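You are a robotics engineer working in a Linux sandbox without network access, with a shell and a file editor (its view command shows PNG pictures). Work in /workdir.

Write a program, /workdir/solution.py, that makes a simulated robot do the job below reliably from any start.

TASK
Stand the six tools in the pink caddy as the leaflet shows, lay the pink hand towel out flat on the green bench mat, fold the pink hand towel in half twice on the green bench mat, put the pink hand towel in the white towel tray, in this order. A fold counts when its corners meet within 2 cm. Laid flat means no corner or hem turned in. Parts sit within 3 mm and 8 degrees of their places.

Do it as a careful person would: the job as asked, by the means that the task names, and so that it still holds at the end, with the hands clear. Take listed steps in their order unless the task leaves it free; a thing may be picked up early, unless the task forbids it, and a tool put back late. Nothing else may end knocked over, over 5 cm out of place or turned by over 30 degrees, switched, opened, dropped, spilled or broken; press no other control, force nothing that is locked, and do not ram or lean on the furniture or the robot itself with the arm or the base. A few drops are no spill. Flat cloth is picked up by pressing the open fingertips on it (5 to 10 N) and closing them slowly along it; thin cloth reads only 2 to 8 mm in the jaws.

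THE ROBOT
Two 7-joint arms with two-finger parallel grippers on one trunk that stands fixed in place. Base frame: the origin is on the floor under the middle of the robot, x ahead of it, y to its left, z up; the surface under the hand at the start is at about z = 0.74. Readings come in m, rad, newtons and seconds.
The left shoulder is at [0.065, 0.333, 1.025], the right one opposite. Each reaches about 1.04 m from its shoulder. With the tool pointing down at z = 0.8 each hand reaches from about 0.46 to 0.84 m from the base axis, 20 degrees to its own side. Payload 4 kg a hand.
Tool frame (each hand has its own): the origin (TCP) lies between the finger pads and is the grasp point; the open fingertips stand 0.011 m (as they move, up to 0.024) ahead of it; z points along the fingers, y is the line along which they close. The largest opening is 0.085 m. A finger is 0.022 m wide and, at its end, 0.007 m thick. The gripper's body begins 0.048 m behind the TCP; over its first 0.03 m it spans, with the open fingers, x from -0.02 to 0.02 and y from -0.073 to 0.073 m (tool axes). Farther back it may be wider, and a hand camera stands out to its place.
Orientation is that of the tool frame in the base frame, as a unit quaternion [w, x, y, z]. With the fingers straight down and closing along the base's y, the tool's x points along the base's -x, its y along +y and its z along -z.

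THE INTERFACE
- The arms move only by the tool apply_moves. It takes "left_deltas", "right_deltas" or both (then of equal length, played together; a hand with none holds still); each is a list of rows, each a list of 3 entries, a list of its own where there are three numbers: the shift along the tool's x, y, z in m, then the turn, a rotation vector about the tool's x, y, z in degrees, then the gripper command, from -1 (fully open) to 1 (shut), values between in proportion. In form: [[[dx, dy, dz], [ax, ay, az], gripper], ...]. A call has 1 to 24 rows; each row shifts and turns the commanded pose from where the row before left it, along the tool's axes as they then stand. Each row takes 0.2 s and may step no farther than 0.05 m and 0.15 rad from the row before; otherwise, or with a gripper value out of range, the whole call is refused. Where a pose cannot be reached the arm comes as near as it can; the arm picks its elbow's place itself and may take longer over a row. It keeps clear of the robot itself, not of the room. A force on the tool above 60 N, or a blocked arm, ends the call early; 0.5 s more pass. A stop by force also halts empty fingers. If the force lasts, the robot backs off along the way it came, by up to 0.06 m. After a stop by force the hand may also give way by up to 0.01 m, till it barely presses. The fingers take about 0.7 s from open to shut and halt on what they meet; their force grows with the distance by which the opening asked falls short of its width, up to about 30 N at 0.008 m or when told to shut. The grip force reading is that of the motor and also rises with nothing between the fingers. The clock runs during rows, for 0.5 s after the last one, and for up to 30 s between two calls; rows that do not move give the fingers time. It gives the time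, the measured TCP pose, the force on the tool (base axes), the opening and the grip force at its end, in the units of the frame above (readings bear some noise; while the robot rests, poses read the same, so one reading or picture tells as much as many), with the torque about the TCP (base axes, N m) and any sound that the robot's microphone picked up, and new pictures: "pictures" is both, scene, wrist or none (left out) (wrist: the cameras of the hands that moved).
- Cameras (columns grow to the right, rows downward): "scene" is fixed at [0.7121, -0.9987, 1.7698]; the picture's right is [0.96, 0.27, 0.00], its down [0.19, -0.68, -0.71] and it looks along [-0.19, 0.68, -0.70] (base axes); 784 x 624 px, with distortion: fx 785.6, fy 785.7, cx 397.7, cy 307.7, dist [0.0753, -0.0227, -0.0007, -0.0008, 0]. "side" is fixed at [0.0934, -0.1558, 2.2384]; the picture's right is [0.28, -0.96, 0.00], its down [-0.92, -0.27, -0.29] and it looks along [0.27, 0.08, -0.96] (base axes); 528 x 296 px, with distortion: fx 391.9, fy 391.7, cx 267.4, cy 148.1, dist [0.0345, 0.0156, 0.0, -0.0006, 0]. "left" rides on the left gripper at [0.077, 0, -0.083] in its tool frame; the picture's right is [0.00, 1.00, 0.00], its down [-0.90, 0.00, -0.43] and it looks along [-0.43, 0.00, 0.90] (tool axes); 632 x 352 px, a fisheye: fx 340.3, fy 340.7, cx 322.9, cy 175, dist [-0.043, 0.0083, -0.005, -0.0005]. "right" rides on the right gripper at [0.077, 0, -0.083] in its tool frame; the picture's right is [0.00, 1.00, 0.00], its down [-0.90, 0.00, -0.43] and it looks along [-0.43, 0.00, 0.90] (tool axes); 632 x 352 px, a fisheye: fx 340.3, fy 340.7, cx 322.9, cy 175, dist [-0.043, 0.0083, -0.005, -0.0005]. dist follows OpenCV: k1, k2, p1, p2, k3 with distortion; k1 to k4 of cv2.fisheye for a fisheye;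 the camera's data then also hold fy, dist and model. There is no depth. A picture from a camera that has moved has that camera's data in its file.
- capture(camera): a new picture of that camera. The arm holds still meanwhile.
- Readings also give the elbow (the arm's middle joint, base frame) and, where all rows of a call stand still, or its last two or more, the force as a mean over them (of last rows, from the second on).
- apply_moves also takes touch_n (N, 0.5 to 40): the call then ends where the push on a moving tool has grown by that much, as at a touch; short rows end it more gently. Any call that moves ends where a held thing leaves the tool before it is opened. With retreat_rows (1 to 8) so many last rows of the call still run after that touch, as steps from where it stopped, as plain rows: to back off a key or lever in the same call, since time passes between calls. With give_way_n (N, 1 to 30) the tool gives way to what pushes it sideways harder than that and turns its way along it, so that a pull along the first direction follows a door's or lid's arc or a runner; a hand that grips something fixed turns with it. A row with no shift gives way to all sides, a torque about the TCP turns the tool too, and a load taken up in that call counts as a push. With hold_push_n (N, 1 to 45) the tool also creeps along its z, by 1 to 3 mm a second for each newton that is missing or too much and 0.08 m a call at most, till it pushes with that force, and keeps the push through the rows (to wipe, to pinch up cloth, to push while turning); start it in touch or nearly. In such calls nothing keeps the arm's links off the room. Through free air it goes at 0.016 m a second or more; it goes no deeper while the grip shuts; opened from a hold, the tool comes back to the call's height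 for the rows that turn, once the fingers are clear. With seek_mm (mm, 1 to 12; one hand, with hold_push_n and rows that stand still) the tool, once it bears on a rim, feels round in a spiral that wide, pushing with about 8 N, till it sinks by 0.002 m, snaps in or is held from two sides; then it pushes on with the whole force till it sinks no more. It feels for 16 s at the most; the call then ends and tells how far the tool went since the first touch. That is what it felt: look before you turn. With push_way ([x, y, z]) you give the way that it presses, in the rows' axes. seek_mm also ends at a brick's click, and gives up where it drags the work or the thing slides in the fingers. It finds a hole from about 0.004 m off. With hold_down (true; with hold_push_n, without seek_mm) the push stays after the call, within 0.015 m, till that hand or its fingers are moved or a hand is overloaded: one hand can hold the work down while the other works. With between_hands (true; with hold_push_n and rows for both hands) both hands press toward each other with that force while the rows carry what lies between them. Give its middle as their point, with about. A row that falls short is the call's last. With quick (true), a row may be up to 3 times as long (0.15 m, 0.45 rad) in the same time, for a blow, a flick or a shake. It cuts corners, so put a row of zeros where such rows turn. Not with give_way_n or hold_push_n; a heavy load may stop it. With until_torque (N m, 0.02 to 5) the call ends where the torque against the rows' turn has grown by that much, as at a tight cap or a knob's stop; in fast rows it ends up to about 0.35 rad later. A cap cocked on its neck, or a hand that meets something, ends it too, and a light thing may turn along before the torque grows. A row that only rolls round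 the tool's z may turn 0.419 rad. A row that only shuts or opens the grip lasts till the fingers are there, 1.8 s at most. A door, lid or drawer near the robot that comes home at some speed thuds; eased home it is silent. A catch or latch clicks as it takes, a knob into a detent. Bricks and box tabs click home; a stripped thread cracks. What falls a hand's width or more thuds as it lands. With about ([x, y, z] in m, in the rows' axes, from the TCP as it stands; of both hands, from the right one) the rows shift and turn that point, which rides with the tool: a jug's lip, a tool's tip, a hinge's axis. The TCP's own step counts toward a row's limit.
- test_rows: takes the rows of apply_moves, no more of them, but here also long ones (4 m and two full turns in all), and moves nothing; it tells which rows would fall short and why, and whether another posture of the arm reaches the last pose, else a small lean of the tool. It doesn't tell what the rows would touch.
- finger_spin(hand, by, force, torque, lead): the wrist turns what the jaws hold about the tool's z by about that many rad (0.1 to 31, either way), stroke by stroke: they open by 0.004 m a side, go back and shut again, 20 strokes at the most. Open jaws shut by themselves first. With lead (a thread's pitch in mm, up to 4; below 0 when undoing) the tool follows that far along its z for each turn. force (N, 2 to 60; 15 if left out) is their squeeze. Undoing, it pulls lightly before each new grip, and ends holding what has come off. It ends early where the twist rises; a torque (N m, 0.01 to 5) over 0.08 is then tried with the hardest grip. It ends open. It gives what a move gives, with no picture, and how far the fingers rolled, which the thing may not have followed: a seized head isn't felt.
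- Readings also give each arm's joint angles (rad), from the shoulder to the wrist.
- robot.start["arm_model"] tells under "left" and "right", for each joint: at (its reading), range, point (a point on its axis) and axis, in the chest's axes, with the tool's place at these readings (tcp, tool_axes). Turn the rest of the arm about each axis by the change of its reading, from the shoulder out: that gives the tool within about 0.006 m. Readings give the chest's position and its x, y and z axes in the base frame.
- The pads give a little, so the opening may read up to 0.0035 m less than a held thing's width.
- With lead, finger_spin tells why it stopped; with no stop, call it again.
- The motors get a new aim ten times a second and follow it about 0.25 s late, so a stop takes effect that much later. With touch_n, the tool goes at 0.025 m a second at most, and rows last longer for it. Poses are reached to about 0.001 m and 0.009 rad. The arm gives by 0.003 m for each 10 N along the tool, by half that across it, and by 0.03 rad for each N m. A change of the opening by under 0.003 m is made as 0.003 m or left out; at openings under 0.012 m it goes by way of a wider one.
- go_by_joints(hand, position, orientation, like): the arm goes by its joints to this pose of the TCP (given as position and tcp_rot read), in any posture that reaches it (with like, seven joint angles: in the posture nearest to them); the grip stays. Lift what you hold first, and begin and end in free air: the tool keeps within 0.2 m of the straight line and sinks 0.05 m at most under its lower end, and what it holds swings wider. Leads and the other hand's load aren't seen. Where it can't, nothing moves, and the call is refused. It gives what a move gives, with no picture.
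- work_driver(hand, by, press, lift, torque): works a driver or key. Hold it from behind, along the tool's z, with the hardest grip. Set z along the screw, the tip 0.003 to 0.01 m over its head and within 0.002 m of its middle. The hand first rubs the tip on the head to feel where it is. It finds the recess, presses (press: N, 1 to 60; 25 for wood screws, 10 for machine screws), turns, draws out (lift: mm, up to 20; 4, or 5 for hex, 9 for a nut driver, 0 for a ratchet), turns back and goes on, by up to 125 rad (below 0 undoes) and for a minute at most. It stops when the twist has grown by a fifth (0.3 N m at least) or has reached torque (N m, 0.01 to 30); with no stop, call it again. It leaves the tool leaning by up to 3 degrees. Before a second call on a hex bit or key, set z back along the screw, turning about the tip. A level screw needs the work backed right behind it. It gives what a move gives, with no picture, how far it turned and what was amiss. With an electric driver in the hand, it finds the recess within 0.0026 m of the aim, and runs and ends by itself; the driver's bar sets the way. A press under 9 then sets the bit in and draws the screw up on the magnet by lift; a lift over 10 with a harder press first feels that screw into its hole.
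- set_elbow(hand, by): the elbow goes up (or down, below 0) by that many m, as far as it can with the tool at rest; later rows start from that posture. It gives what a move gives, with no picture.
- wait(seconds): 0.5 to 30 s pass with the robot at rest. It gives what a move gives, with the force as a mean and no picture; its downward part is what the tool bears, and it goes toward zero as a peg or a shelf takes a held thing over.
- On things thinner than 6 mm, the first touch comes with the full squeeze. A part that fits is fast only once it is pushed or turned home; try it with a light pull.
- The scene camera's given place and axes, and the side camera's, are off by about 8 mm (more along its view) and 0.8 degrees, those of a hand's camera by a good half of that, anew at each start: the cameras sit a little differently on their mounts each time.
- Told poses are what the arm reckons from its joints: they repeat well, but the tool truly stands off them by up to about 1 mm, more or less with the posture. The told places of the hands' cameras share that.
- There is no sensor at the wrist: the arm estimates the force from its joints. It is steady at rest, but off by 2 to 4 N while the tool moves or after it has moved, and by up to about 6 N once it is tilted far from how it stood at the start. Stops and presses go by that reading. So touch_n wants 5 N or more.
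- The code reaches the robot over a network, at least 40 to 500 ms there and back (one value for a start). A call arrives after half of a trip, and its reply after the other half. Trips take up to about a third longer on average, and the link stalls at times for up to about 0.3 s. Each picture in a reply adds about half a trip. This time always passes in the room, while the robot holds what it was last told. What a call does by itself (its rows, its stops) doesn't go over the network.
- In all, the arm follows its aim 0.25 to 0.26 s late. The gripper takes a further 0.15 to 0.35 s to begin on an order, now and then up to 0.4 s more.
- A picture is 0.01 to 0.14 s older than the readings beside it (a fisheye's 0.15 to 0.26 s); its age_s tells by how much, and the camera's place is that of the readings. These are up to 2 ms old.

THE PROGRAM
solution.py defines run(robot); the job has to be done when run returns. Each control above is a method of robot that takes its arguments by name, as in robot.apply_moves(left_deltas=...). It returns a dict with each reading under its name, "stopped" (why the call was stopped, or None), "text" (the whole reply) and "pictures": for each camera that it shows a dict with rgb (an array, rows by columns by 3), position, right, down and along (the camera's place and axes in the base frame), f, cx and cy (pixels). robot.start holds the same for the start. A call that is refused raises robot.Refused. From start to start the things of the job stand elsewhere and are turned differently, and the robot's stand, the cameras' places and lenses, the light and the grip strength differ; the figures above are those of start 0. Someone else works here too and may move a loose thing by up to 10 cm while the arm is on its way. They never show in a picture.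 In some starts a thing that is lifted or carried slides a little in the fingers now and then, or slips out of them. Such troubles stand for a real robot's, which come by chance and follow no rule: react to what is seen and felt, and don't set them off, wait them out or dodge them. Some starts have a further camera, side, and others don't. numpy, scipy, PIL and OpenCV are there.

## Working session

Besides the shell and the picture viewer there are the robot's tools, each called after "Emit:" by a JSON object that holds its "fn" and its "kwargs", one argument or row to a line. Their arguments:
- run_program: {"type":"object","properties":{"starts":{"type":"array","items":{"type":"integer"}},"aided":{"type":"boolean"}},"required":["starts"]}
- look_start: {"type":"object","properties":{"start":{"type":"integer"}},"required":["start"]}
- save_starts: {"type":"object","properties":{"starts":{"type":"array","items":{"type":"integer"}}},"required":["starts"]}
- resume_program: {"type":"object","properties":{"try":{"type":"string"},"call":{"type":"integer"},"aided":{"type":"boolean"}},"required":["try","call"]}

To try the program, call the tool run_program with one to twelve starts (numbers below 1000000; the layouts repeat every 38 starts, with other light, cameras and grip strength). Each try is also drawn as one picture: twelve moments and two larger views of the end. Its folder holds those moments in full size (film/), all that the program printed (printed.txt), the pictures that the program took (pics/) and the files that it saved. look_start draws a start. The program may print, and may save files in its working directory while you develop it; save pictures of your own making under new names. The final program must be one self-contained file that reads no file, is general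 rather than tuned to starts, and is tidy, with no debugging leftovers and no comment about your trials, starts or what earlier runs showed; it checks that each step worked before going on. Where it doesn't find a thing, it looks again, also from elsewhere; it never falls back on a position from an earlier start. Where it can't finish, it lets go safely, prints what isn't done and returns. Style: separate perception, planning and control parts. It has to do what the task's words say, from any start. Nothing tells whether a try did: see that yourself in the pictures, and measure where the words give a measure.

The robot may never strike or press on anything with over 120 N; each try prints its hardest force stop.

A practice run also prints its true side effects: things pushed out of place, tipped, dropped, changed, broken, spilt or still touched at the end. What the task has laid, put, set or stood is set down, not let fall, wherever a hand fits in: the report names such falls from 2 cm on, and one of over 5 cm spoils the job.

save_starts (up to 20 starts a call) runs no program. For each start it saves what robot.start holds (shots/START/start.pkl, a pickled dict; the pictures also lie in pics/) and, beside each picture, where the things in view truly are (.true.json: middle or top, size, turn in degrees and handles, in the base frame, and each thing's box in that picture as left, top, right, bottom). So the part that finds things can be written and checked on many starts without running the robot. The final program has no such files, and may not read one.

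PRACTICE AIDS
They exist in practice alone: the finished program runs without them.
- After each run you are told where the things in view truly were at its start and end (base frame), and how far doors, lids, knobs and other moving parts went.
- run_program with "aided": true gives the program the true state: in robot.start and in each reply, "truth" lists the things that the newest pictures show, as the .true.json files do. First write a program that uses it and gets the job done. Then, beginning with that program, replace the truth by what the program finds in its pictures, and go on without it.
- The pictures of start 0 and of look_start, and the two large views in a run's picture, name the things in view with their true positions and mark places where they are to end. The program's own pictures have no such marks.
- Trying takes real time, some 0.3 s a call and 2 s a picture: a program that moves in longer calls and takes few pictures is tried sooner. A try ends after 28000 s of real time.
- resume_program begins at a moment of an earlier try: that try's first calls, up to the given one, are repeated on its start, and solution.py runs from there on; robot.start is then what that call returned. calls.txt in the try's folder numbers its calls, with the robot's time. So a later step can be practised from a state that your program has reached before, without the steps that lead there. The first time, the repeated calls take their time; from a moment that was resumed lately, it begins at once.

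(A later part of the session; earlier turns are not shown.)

View /workdir/view/v.png

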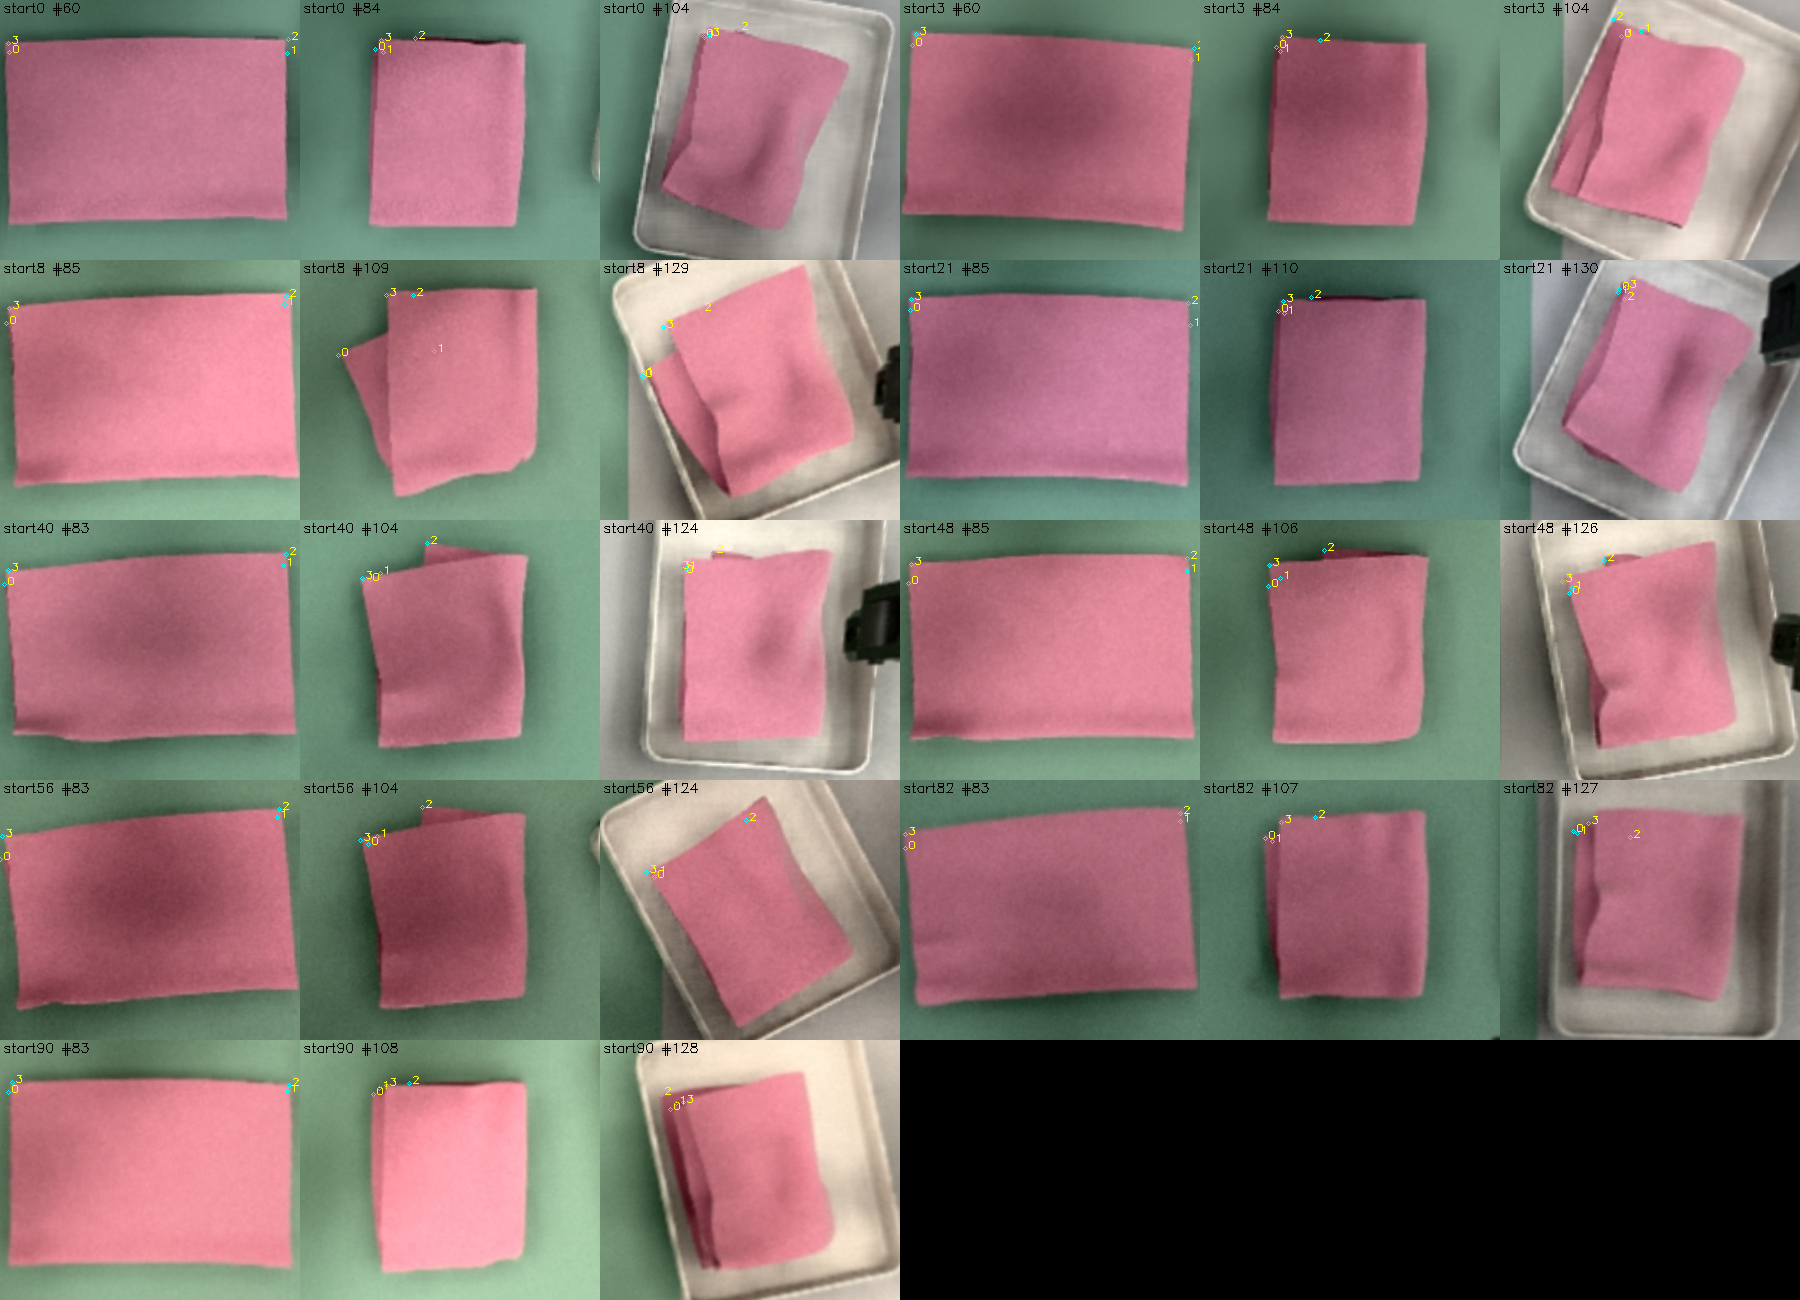

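```bash
cd /workdir && for s in 0 3 21 90; do echo "== $s"; grep -E "CARRY|TOWEL|SHEET" runs/014_start$s/log.txt | tail -17 | sed -E 's/^ +[0-9.]+ +[0-9]+ //; s/ sides \[[0-9, ]*\] diag \[[^]]*\]//; s/, /,/g; s/ +/ /g' | cut -c1-175; done; ls runs/014_start0/pics/*scene.png
```

```text
== 0
TOWEL look [[277,112,743],[279,-166,743],[633,-164,743],[635,111,746]] open 1.0 top 0.746
SHEET [[276,-159],[632,-159],[634,116],[276,114]] sides [357. 275. 357. 273.] dent 4.0 blunt [5. 1. 2. 3.] area 0.984
CARRY right [ 0.4542 -0.1428 0.7634] yaw -90 cost 0.0 left [0.455 0.099 0.7634] yaw 90 cost 0.0 way 180 end [ 0.4008 -0.025 ] drag 0.05
TOWEL hang [[594,109,756],[580,-168,760],[598,-170,757],[607,108,756]] open 0.12 top 0.933
TOWEL laid [[544,110,743],[541,-167,743],[555,-167,748],[554,111,753]] open 0.48 top 0.77
TOWEL look [[542,107,743],[541,-170,743],[555,-171,748],[551,108,753]] open 0.51 top 0.76
SHEET [[372,107],[380,-168],[557,-168],[553,112]] sides [275. 177. 280. 181.] dent 2.7 blunt [1. 1. 4. 3.] area 0.502
CARRY right [ 0.3918 -0.0304 0.7682] yaw 1 cost 0.6 left [ 0.535 -0.0281 0.7664] yaw -179 cost 0.0 way -90 end [ 0.465 -0.0694] drag 0.05
TOWEL hang [[546,119,756],[546,90,755],[557,83,762],[550,138,770]] open 0.11 top 0.898
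TOWEL laid [[549,50,747],[545,43,743],[560,10,743],[557,44,759]] open 0.26 top 0.775
TOWEL look [[549,24,747],[546,16,743],[560,-16,743],[558,18,759]] open 0.29 top 0.775
SHEET [[373,-115],[555,-124],[560,27],[374,30]] sides [183. 152. 186. 145.] dent 5.5 blunt [5. 5. 8. 3.] area 0.274
CARRY right [ 0.4662 -0.0798 0.7704] yaw -3 cost 0.0 way -100.50000000007952 end [ 0.5262 -0.3217] drag 0.01
TOWEL hang [[632,-180,799],[631,-203,789],[641,-206,814],[638,-178,813]] open 0.15 top 0.899
TOWEL laid [[629,-264,753],[629,-265,747],[635,-300,747],[632,-269,765]] open 0.21 top 0.803
TOWEL look [[627,-261,754],[626,-262,747],[634,-297,747],[628,-267,766]] open 0.26 top 0.784
SHEET [[430,-335],[603,-405],[636,-263],[472,-217]] sides [186. 146. 170. 126.] dent 7.2 blunt [6. 5. 6. 4.] area 0.241
== 3
TOWEL look [[436,39,743],[435,-239,743],[792,-237,743],[792,34,745]] open 1.0 top 0.746
SHEET [[431,-235],[788,-238],[790,35],[436,40]] sides [357. 273. 354. 276.] dent 4.1 blunt [6. 2. 1. 2.] area 0.983
CARRY right [ 0.6095 -0.2207 0.7634] yaw -91 cost 0.0 left [0.613 0.0217 0.7634] yaw -91 cost 0.0 way 180 end [ 0.5561 -0.1 ] drag 0.05
TOWEL hang [[753,35,755],[746,-239,757],[752,-243,759],[767,33,755]] open 0.11 top 0.933
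TOWEL laid [[698,40,743],[699,-237,743],[711,-240,748],[710,39,752]] open 0.49 top 0.771
TOWEL look [[691,35,743],[675,-243,743],[687,-246,748],[702,32,752]] open 0.52 top 0.761
SHEET [[512,-233],[690,-245],[705,35],[525,45]] sides [178. 280. 180. 278.] dent 5.3 blunt [1. 5. 3. 1.] area 0.505
CARRY right [ 0.6772 -0.1038 0.7664] yaw -3 cost 0.0 left [ 0.5303 -0.0951 0.7691] yaw -3 cost 1.2 way -90 end [ 0.58 -0.1448] drag 0.05
TOWEL hang [[659,38,754],[657,8,754],[668,4,761],[670,48,768]] open 0.11 top 0.899
TOWEL laid [[665,-28,748],[661,-32,743],[672,-71,743],[676,-35,757]] open 0.26 top 0.773
TOWEL look [[666,-52,748],[662,-56,743],[673,-95,743],[676,-58,757]] open 0.28 top 0.774
SHEET [[490,-189],[668,-202],[678,-49],[494,-42]] sides [178. 154. 184. 147.] dent 6.1 blunt [5. 6. 8. 4.] area 0.272
CARRY right [ 0.5818 -0.156 0.7704] yaw -4 cost 0.0 way -115.50000000006449 end [ 0.6522 -0.4297] drag 0.01
TOWEL hang [[776,-326,777],[776,-357,777],[782,-346,743],[777,-320,784]] open 0.13 top 0.9
TOWEL laid [[758,-376,759],[762,-397,753],[776,-370,747],[758,-372,768]] open 0.24 top 0.792
TOWEL look [[757,-375,758],[762,-395,753],[774,-368,747],[757,-375,768]] open 0.27 top 0.785
SHEET [[567,-435],[733,-496],[769,-363],[605,-298]] sides [177. 137. 177. 143.] dent 5.3 blunt [3. 5. 3. 8.] area 0.247
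== 21
TOWEL look [[388,165,744],[388,-113,743],[745,-110,745],[744,165,748]] open 1.0 top 0.748
SHEET [[391,-111],[749,-112],[749,163],[392,166]] sides [358. 275. 357. 278.] dent 3.5 blunt [3. 6. 3. 2.] area 0.993
CARRY right [ 0.5701 -0.0958 0.7634] yaw -90 cost 0.0 left [0.5705 0.1485 0.7634] yaw -90 cost 0.0 way 180 end [0.5007 0.03 ] drag 0.05
TOWEL hang [[700,168,757],[690,-111,758],[702,-109,760],[717,166,761]] open 0.07 top 0.935
TOWEL laid [[645,165,743],[627,-113,743],[649,-111,746],[656,164,753]] open 0.47 top 0.774
TOWEL look [[622,166,743],[607,-113,743],[629,-111,746],[633,165,754]] open 0.52 top 0.772
SHEET [[454,-109],[633,-111],[638,167],[457,169]] sides [179. 277. 182. 278.] dent 6.0 blunt [1. 5. 6. 1.] area 0.504
CARRY left [0.6156 0.0282 0.7664] yaw -1 cost 0.0 right [0.467 0.0297 0.7691] yaw -1 cost 1.2 way -90 end [ 0.565 -0.0144] drag 0.05
TOWEL hang [[641,167,754],[641,145,754],[654,132,761],[642,193,770]] open 0.11 top 0.895
TOWEL laid [[644,101,747],[641,95,743],[657,68,743],[654,95,765]] open 0.25 top 0.774
TOWEL look [[643,83,747],[641,77,743],[657,50,743],[653,78,765]] open 0.28 top 0.773
SHEET [[477,-56],[656,-63],[658,87],[471,90]] sides [179. 150. 187. 146.] dent 6.9 blunt [2. 4. 9. 6.] area 0.272
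CARRY right [ 0.5678 -0.0195 0.7704] yaw -2 cost 0.0 way -115.50000000006452 end [ 0.5453 -0.3037] drag 0.01
TOWEL hang [[666,-208,786],[653,-224,776],[633,-239,760],[676,-193,803]] open 0.15 top 0.902
TOWEL laid [[648,-254,758],[644,-254,753],[638,-259,747],[651,-260,769]] open 0.21 top 0.794
TOWEL look [[649,-256,758],[646,-255,753],[639,-261,747],[651,-263,770]] open 0.26 top 0.791
SHEET [[442,-316],[612,-387],[660,-262],[508,-192]] sides [184. 134. 168. 140.] dent 7.9 blunt [6. 5. 6. 8.] area 0.240
== 90
TOWEL look [[332,139,744],[336,-138,744],[694,-134,743],[687,142,747]] open 1.0 top 0.747
SHEET [[331,138],[339,-138],[696,-134],[688,141]] sides [275. 357. 275. 357.] dent 3.8 blunt [1. 2. 6. 3.] area 0.990
CARRY right [ 0.5168 -0.1199 0.7634] yaw -89 cost 0.0 left [0.5098 0.1231 0.7634] yaw -89 cost 0.0 way 180 end [ 0.4507 -0. ] drag 0.05
TOWEL hang [[645,141,755],[629,-137,753],[637,-135,756],[660,136,755]] open 0.09 top 0.933
TOWEL laid [[599,139,743],[599,-139,743],[605,-141,747],[609,135,753]] open 0.5 top 0.765
TOWEL look [[583,139,743],[584,-139,743],[590,-141,747],[593,135,753]] open 0.52 top 0.766
SHEET [[414,-140],[593,-142],[595,138],[413,138]] sides [179. 280. 183. 278.] dent 4.5 blunt [1. 6. 6. 0.] area 0.507
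CARRY left [ 0.5742 -0.0018 0.7644] yaw -0 cost 0.0 right [ 0.4259 -0.001 0.7673] yaw -0 cost 1.2 way -90 end [ 0.515 -0.0397] drag 0.05
TOWEL hang [[592,125,748],[599,108,751],[603,103,759],[599,139,765]] open 0.1 top 0.896
TOWEL laid [[595,75,746],[602,70,745],[606,39,744],[604,64,760]] open 0.24 top 0.776
TOWEL look [[593,56,746],[599,50,745],[604,20,744],[602,42,761]] open 0.28 top 0.77
SHEET [[418,51],[434,-87],[605,-94],[601,58]] sides [138. 171. 152. 183.] dent 6.6 blunt [ 8. 7. 4. 10.] area 0.255
CARRY right [ 0.5207 -0.0605 0.7678] yaw 177 cost 0.0 way -77.99999999992198 end [ 0.5411 -0.31 ] drag 0.01
TOWEL hang [[578,-164,782],[586,-174,779],[599,-170,763],[580,-152,803]] open 0.13 top 0.907
TOWEL laid [[594,-208,757],[600,-214,754],[609,-198,750],[601,-220,768]] open 0.23 top 0.798
TOWEL look [[593,-208,757],[599,-214,754],[608,-199,750],[600,-221,768]] open 0.26 top 0.788
SHEET [[428,-240],[453,-368],[628,-337],[606,-194]] sides [131. 178. 145. 183.] dent 6.5 blunt [8. 9. 2. 7.] area 0.247
runs/014_start0/pics/000_scene.png
runs/014_start0/pics/065_scene.png
runs/014_start0/pics/067_scene.png
runs/014_start0/pics/093_scene.png
runs/014_start0/pics/095_scene.png
runs/014_start0/pics/119_scene.png
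runs/014_start0/pics/121_scene.png
```

```bash
cd /workdir && wc -l src/* && cat dev/build.sh dev/parts.txt && cat src/a_core.py src/b_model.py
```

```text
   111 src/a_core.py
   252 src/b_model.py
     1 src/b_model0.py
   103 src/c_cam.py
   173 src/c_find.py
   151 src/c_fit.py
   123 src/c_towel.py
   298 src/d_cloth.py
    99 src/d_kin.py
   268 src/d_plan.py
   182 src/e_rig.py
   233 src/e_tools.py
   154 src/e_towel.py
    10 src/f_run.py
  2158 total
#!/bin/bash
# build.sh [extra dev files...]
cd /workdir; for f in $(cat dev/parts.txt); do cat src/$f.py; done > solution.py
for f in "$@"; do cat dev/$f.py >> solution.py; done
python3 -m py_compile solution.py && wc -l solution.py
a_core b_model c_cam c_fit c_find c_towel d_kin d_plan d_cloth e_rig e_tools e_towel f_run
"""Fills the manicure caddy, then spreads the hand towel, folds it twice and puts it in the tray.

The file has four parts: models of the things, perception (pictures to poses), planning (poses to
grasps and arm postures) and control (moves, and the checked steps of the job).
"""
import functools
import itertools
import math
from dataclasses import dataclass, field

import cv2
import numpy as np
from scipy import ndimage
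from scipy.optimize import least_squares
from scipy.spatial.transform import Rotation

# ======================================================================================
# Geometry
# ======================================================================================

HANDS = ("left", "right")
UP = np.array([0.0, 0.0, 1.0])
TOOL_DOWN = np.diag([-1.0, 1.0, -1.0])


def rot(axis, degrees):
    """Rotation matrix about 'x', 'y', 'z' or a vector."""
    if isinstance(axis, str):
        axis = np.eye(3)["xyz".index(axis)]
    return Rotation.from_rotvec(unit(axis) * math.radians(degrees)).as_matrix()


def unit(v):
    v = np.asarray(v, float)
    return v / (np.linalg.norm(v, axis=-1, keepdims=True) + 1e-12)


def at_height(xy, z):
    xy = np.asarray(xy, float)[..., :2]
    return np.concatenate([xy, np.full(xy.shape[:-1] + (1,), z)], axis=-1)


def heading(v):
    return math.degrees(math.atan2(v[1], v[0]))


def direction(degrees):
    return np.array([math.cos(math.radians(degrees)), math.sin(math.radians(degrees))])


def wrap(degrees, period=360.0):
    return (degrees + period / 2) % period - period / 2


def hand_axes(yaw, pitch=0.0):
    """Fingers down, turned by yaw; a pitch above 0 points them toward the camera's side."""
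    return rot("z", yaw) @ TOOL_DOWN @ rot("y", pitch)


class Pose:
    """A rigid placement: position p and axes R."""

    def __init__(self, p, R=None):
        self.p = np.array(p, float)
        self.R = np.eye(3) if R is None else np.array(R, float)

    def __matmul__(self, other):
        return Pose(self.p + self.R @ other.p, self.R @ other.R)

    def inverse(self):
        return Pose(-self.R.T @ self.p, self.R.T)

    def to_world(self, points):
        return np.asarray(points, float) @ self.R.T + self.p

    def to_local(self, points):
        return (np.asarray(points, float) - self.p) @ self.R

    def shifted(self, by):
        return Pose(self.p + by, self.R)

    def raised(self, by):
        return self.shifted(UP * by)

    def nudged(self, twist):
        """Shifted by twist[:3] and turned by twist[3:], both along its own axes."""
        return self @ Pose(twist[:3], Rotation.from_rotvec(twist[3:]).as_matrix())

    def turn_to(self, other):
        return Rotation.from_matrix(self.R.T @ other.R).as_rotvec()

    def toward(self, other, share):
        turn = Rotation.from_rotvec(self.turn_to(other) * share).as_matrix()
        return Pose(self.p + (other.p - self.p) * share, self.R @ turn)

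    @property
    def yaw(self):
        return heading(self.R[:, 0])


def upright(xy, z, yaw):
    return Pose(at_height(xy, z), rot("z", yaw))


class Setback(Exception):
    """A step did not work out."""


class NoWay(Setback):
    """A hand cannot get to a place; it has not moved."""



# ======================================================================================
# Models: the sizes and colours of the robot and of the things
# ======================================================================================

UPPER_ARM, FOREARM, TCP_TO_WRIST = 0.4208, 0.3144, 0.3095
FULL_OPENING = 0.085
CAMERA_ON_HAND = np.array([0.077, 0.0, -0.083])
BENCH_Z = 0.74
TOWEL_LENGTH, TOWEL_WIDTH, CLOTH = 0.357, 0.278, 0.003
BOARD_FLOOR, CADDY_FLOOR, TRAY_FLOOR, SOCKET_DEPTH = 0.004, 0.012, 0.004, 0.028

# Ranges of hue (degrees), saturation and lightness (1 for the grey bench top).
COLOURS = {
    "mat": ((136, 172), (0.14, 0.6), (0.15, 1.7)),
    "towel": ((-36, -7), (0.25, 1.1), (0.1, 2.0)),
    "caddy": ((-5, 20), (0.12, 0.42), (0.4, 2.2)),
    "wood": ((29, 46), (0.24, 0.64), (0.35, 1.8)),
    "amber": ((34.5, 52), (0.63, 1.1), (0.25, 1.9)),
    "orange": ((16, 33.5), (0.6, 1.1), (0.25, 1.9)),
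    "purple": ((-102, -50), (0.28, 1.1), (0.05, 2.2)),
    "green": ((56, 128), (0.42, 1.1), (0.1, 1.0)),
    "teal": ((52, 178), (0.14, 0.75), (0.1, 0.9)),
    "glass": ((60, 205), (0.04, 0.16), (0.5, 2.0)),
    "bristle": ((-4, 29), (0.11, 0.55), (0.3, 1.8)),
    "black": (None, (-1.0, 1.1), (-1.0, 0.33)),
    "white": (None, (-1.0, 0.23), (0.55, 2.5)),
}


def ellipse(a, b, count=20):
    t = np.arange(count) * 2 * math.pi / count
    return np.c_[a * np.cos(t), b * np.sin(t)]


def circle(diameter):
    return ellipse(diameter / 2, diameter / 2)


def rounded_box(length, width, radius, count=4):
    corners = []
    for k, signs in enumerate([(1, 1), (-1, 1), (-1, -1), (1, -1)]):
        centre = np.array(signs) * [length / 2 - radius, width / 2 - radius]
        corners += [centre + radius * direction(90 * k + t) for t in np.linspace(0, 90, count)]
    return np.array(corners)


def box(length, width):
    return np.array([(1, 1), (-1, 1), (-1, -1), (1, -1)]) * [length / 2, width / 2]


def hexagon(across_flats):
    return np.array([across_flats / math.sqrt(3) * direction(30 + 60 * k) for k in range(6)])


def triangle(to_side, to_tip):
    """An even triangle with cut tips; one tip points along +y."""
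    half = (2 * to_side - to_tip) / math.sqrt(3)
    return np.array([to_tip * direction(t) + side * half * direction(t + 90)
                     for t in (90, 210, 330) for side in (-1, 1)])


def points_along(starts, ends, spacing):
    """Evenly spread points on straight edges, and the edges' directions there."""
    counts = np.maximum(1, np.round(np.linalg.norm(ends - starts, axis=1) / spacing)).astype(int)
    edge = np.repeat(np.arange(len(counts)), counts)
    share = (np.arange(len(edge)) - np.repeat(np.cumsum(counts) - counts, counts) + 0.5) / counts[edge]
    return starts[edge] + share[:, None] * (ends - starts)[edge], unit(ends - starts)[edge]


class Solid:
    """A convex piece of one colour: a section raised from z0 to z1, at the top scaled and shifted."""

    def __init__(self, colour, section, z0, z1, taper=1.0, lean=(0.0, 0.0)):
        self.colour, self.section, self.z0, self.z1 = colour, section, z0, z1
        low, high = at_height(section, z0), at_height(section * taper + lean, z1)
        n = len(section)
        side = unit(np.cross(np.roll(low, -1, axis=0) - low, high - low))
        self.normals = np.vstack([side, -UP, UP])
        self.offsets = np.r_[(side * low).sum(axis=1), -z0, z1]
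        self.corners = np.r_[low, high]
        self.centre = self.corners.mean(axis=0)
        index = np.arange(n)
        self.starts = np.r_[low, high, low]
        self.ends = np.r_[np.roll(low, -1, axis=0), np.roll(high, -1, axis=0), high]
        self.faces = np.c_[np.r_[index, index, index], np.r_[[n] * n, [n + 1] * n, np.roll(index, 1)]]

    def outline(self, eye, spacing):
        """Points and directions along the edges that bound the piece as seen from the eye."""
        facing = self.normals @ eye > self.offsets
        edges = facing[self.faces[:, 0]] != facing[self.faces[:, 1]]
        return points_along(self.starts[edges], self.ends[edges], spacing)

    def creases(self, eye, spacing):
        """Points and directions along the edges between two sides that are both turned to the eye."""
        facing = self.normals @ unit((eye - self.centre) * [1, 1, 0]) > 0.35
        edges = facing[self.faces].all(axis=1)
        return points_along(self.starts[edges], self.ends[edges], spacing)

    def hides(self, eye, points, swell=0.0):
        """Which of the points have the piece between them and the eye."""
        start = self.normals @ eye - self.offsets - swell
        rate = (points - eye) @ self.normals.T
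        with np.errstate(divide="ignore", invalid="ignore"):
            t = -start / rate
        enter = np.where(rate < 0, t, -np.inf).max(axis=-1)
        leave = np.where(rate >= 0, t, np.inf).min(axis=-1)
        return (enter < leave) & (enter < 1) & (leave > 0)

    def gaps(self, points):
        """How far each point is outside the piece, at the least; below 0 inside."""
        return (points @ self.normals.T - self.offsets).max(axis=-1)


def block(x, y, z, lean=(0.0, 0.0)):
    """A box between the given pairs of bounds."""
    return Solid(None, box(np.ptp(x), np.ptp(y)) + [np.mean(x), np.mean(y)], min(z), max(z), lean=lean)


@dataclass(eq=False)
class Shape:
    """A thing in its own frame: the origin under its middle, z up."""
    name: str
    solids: list
    holes: list = field(default_factory=list)
    spacing: float = 0.002

    @property
    def height(self):
        return max(solid.z1 for solid in self.solids)

    @property
    def footprint(self):
        return self.solids[0].section

    def wireframe(self):
        """Points on all edges, one for each small cell of space that they pass."""
        points = np.vstack([np.r_[solid.corners, points_along(solid.starts, solid.ends, 0.008)[0]]
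                            for solid in self.solids])
        return points[np.unique(np.round(points / 0.005), axis=0, return_index=True)[1]]

    def gaps(self, points):
        return np.min([solid.gaps(points) for solid in self.solids], axis=0)

    def hides(self, eye, points, swell=0.0):
        return np.any([solid.hides(eye, points, swell) for solid in self.solids], axis=0)


@dataclass(eq=False)
class Tool(Shape):
    """A tool, with its sockets and how it is gripped.

    It looks the same again after a turn by its symmetry. Flats are the turns of the hand against
    it at which the pads meet faces; at the turn lying_flat they close level when it lies on its
    side. The fingertips come down to grip_height above its foot, or when it lies to lying_height,
    and it gives by up to squash. Creased is a piece whose sides show different shades.
    """
    hole: np.ndarray = None
    in_caddy: float = 0.0
    in_board: float = 0.0
    symmetry: int = 360
    flats: tuple = (0,)
    lying_flat: int = 0
    grip_height: float = 0.0
    lying_height: float = None
    squash: float = 0.0037
    creased: Solid = None


ROUND = 30
PEN_SECTION = triangle(0.0055, 0.0101)
BRUSH_HANDLE = Solid("black", hexagon(0.018), 0, 0.058)

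# In the order of the leaflet's steps.
TOOLS = [
    Tool("almond oil bottle",
         [Solid("amber", circle(0.026), 0, 0.042), Solid("amber", circle(0.026), 0.042, 0.047, 0.7),
          Solid("amber", circle(0.016), 0.047, 0.08)],
         hole=circle(0.0272), in_caddy=-0.095, in_board=0.0205, symmetry=ROUND, flats=tuple(range(0, 180, ROUND)),
         grip_height=0.051),
    Tool("shine block", [Solid("purple", box(0.024, 0.024), 0, 0.09)],
         hole=box(0.0252, 0.0252), in_caddy=-0.055, in_board=0.1015, symmetry=90, flats=(0, 90),
         grip_height=0.054, squash=0.008),
    Tool("dusting brush",
         [BRUSH_HANDLE, Solid("amber", circle(0.017), 0.058, 0.068),
          Solid("bristle", circle(0.016), 0.068, 0.087, 1.75), Solid("bristle", circle(0.028), 0.087, 0.098, 0.7)],
         hole=hexagon(0.0192), in_caddy=0.0175, in_board=-0.103, symmetry=60, flats=tuple(range(0, 180, 30)),
         lying_flat=30, grip_height=0.07, lying_height=0.031, creased=BRUSH_HANDLE),
    Tool("glass nail file",
         [Solid("teal", box(0.016, 0.004), 0, 0.048), Solid("glass", box(0.016, 0.004), 0.048, 0.124)],
         hole=box(0.0172, 0.0052), in_caddy=-0.0175, in_board=0.0615, symmetry=180, lying_flat=90, grip_height=0.07),
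    Tool("balm stick",
         [Solid("green", ellipse(0.013, 0.008), 0, 0.046), Solid("white", ellipse(0.013, 0.008), 0.046, 0.074)],
         hole=ellipse(0.0136, 0.0086), in_caddy=0.095, in_board=-0.0605, symmetry=180, lying_flat=90,
         grip_height=0.043),
    Tool("corrector pen", [Solid("orange", PEN_SECTION, 0, 0.078), Solid("white", PEN_SECTION, 0.078, 0.112)],
         hole=triangle(0.0061, 0.0107), in_caddy=0.055, in_board=-0.02, symmetry=120, flats=(0, 60, 120),
         lying_flat=90, grip_height=0.062),
]
CADDY = Shape("caddy", [Solid("caddy", rounded_box(0.24, 0.07, 0.011), 0, 0.04)],
              [at_height(tool.hole + [tool.in_caddy, 0], 0.039) for tool in TOOLS], 0.005)
BOARD = Shape("parts board", [Solid("wood", rounded_box(0.246, 0.08, 0.008), 0, 0.024)],
              [at_height(tool.hole + [tool.in_board, 0], 0.0235) for tool in TOOLS], 0.005)
MAT = Shape("bench mat", [Solid("mat", rounded_box(0.42, 0.40, 0.02), -0.001, 0)], spacing=0.008)
TRAY = Shape("towel tray", [Solid("white", rounded_box(0.215, 0.265, 0.02), 0, 0.03)], spacing=0.008)

# The fixed furniture, and the space in which the leaflet may stand, in the mat's frame.
BENCH_FRONT = -0.238
FURNITURE = Shape("furniture", [block((-1.0, 1.0), (0.62, 0.7), (-0.7, 1.5)),
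                                block((0.245, 0.6), (-0.7, 0.7), (0.62, 1.5))])
LEAFLET_SPACE = Shape("leaflet", [block((0.175, 0.4), (-0.28, 0.36), (0, 0.27), lean=(0.1, 0))])
ROBOT_STAND = Shape("stand", [block((-0.3, 0.14), (-0.6, 0.6), (0.5, 0.875))])


def socket(tool, holder, holder_pose):
    """Where the tool stands in the caddy or in the board."""
    return holder_pose @ Pose([tool.in_caddy, 0, CADDY_FLOOR] if holder is CADDY else [tool.in_board, 0, BOARD_FLOOR])


def lying(tool, foot_xy, bearing):
    """The tool on its side on the bench, its top toward the bearing."""
    R = rot("z", bearing) @ rot("y", 90) @ rot("z", -tool.lying_flat)
    return Pose(at_height(foot_xy, BENCH_Z - (tool.solids[0].corners @ R[2]).min()), R)


def fingertip_reach(opening):
    """How far the fingertips stand ahead of the TCP."""
    return 0.024 - 0.013 * (opening / FULL_OPENING) ** 2.4


def gripper(opening):
    return gripper_opened_by(round(max(opening, 0.0) * 1000))


@functools.cache
def gripper_opened_by(millimetres):
    """Fingers, their links, body, wrist and camera, in the tool frame."""
    half, tip = millimetres / 2000, fingertip_reach(millimetres / 1000)
    solids = []
    for side in (-1, 1):
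        solids += [block((-0.011, 0.011), (side * half, side * (half + 0.008)), (tip - 0.018, tip)),
                   block((-0.011, 0.011), (side * half, side * (half + 0.015)), (tip - 0.04, tip - 0.018)),
                   block((-0.02, 0.02), (side * (half + 0.004), side * (half + 0.03)), (-0.048, tip - 0.04))]
    span = min(0.073, half + 0.052)
    return Shape("gripper", solids + [
        block((-0.02, 0.02), (-span, span), (-0.11, -0.048)),
        Solid(None, ellipse(0.046, 0.046, 8), -0.24, -0.078),
        block((-0.055, 0), (-0.017, 0.017), (-0.125, -0.082)),
        block((0.04, 0.102), (-0.015, 0.015), (-0.125, -0.075)),
        block((0.03, 0.082), (-0.047, 0.047), (-0.175, -0.13))])
```

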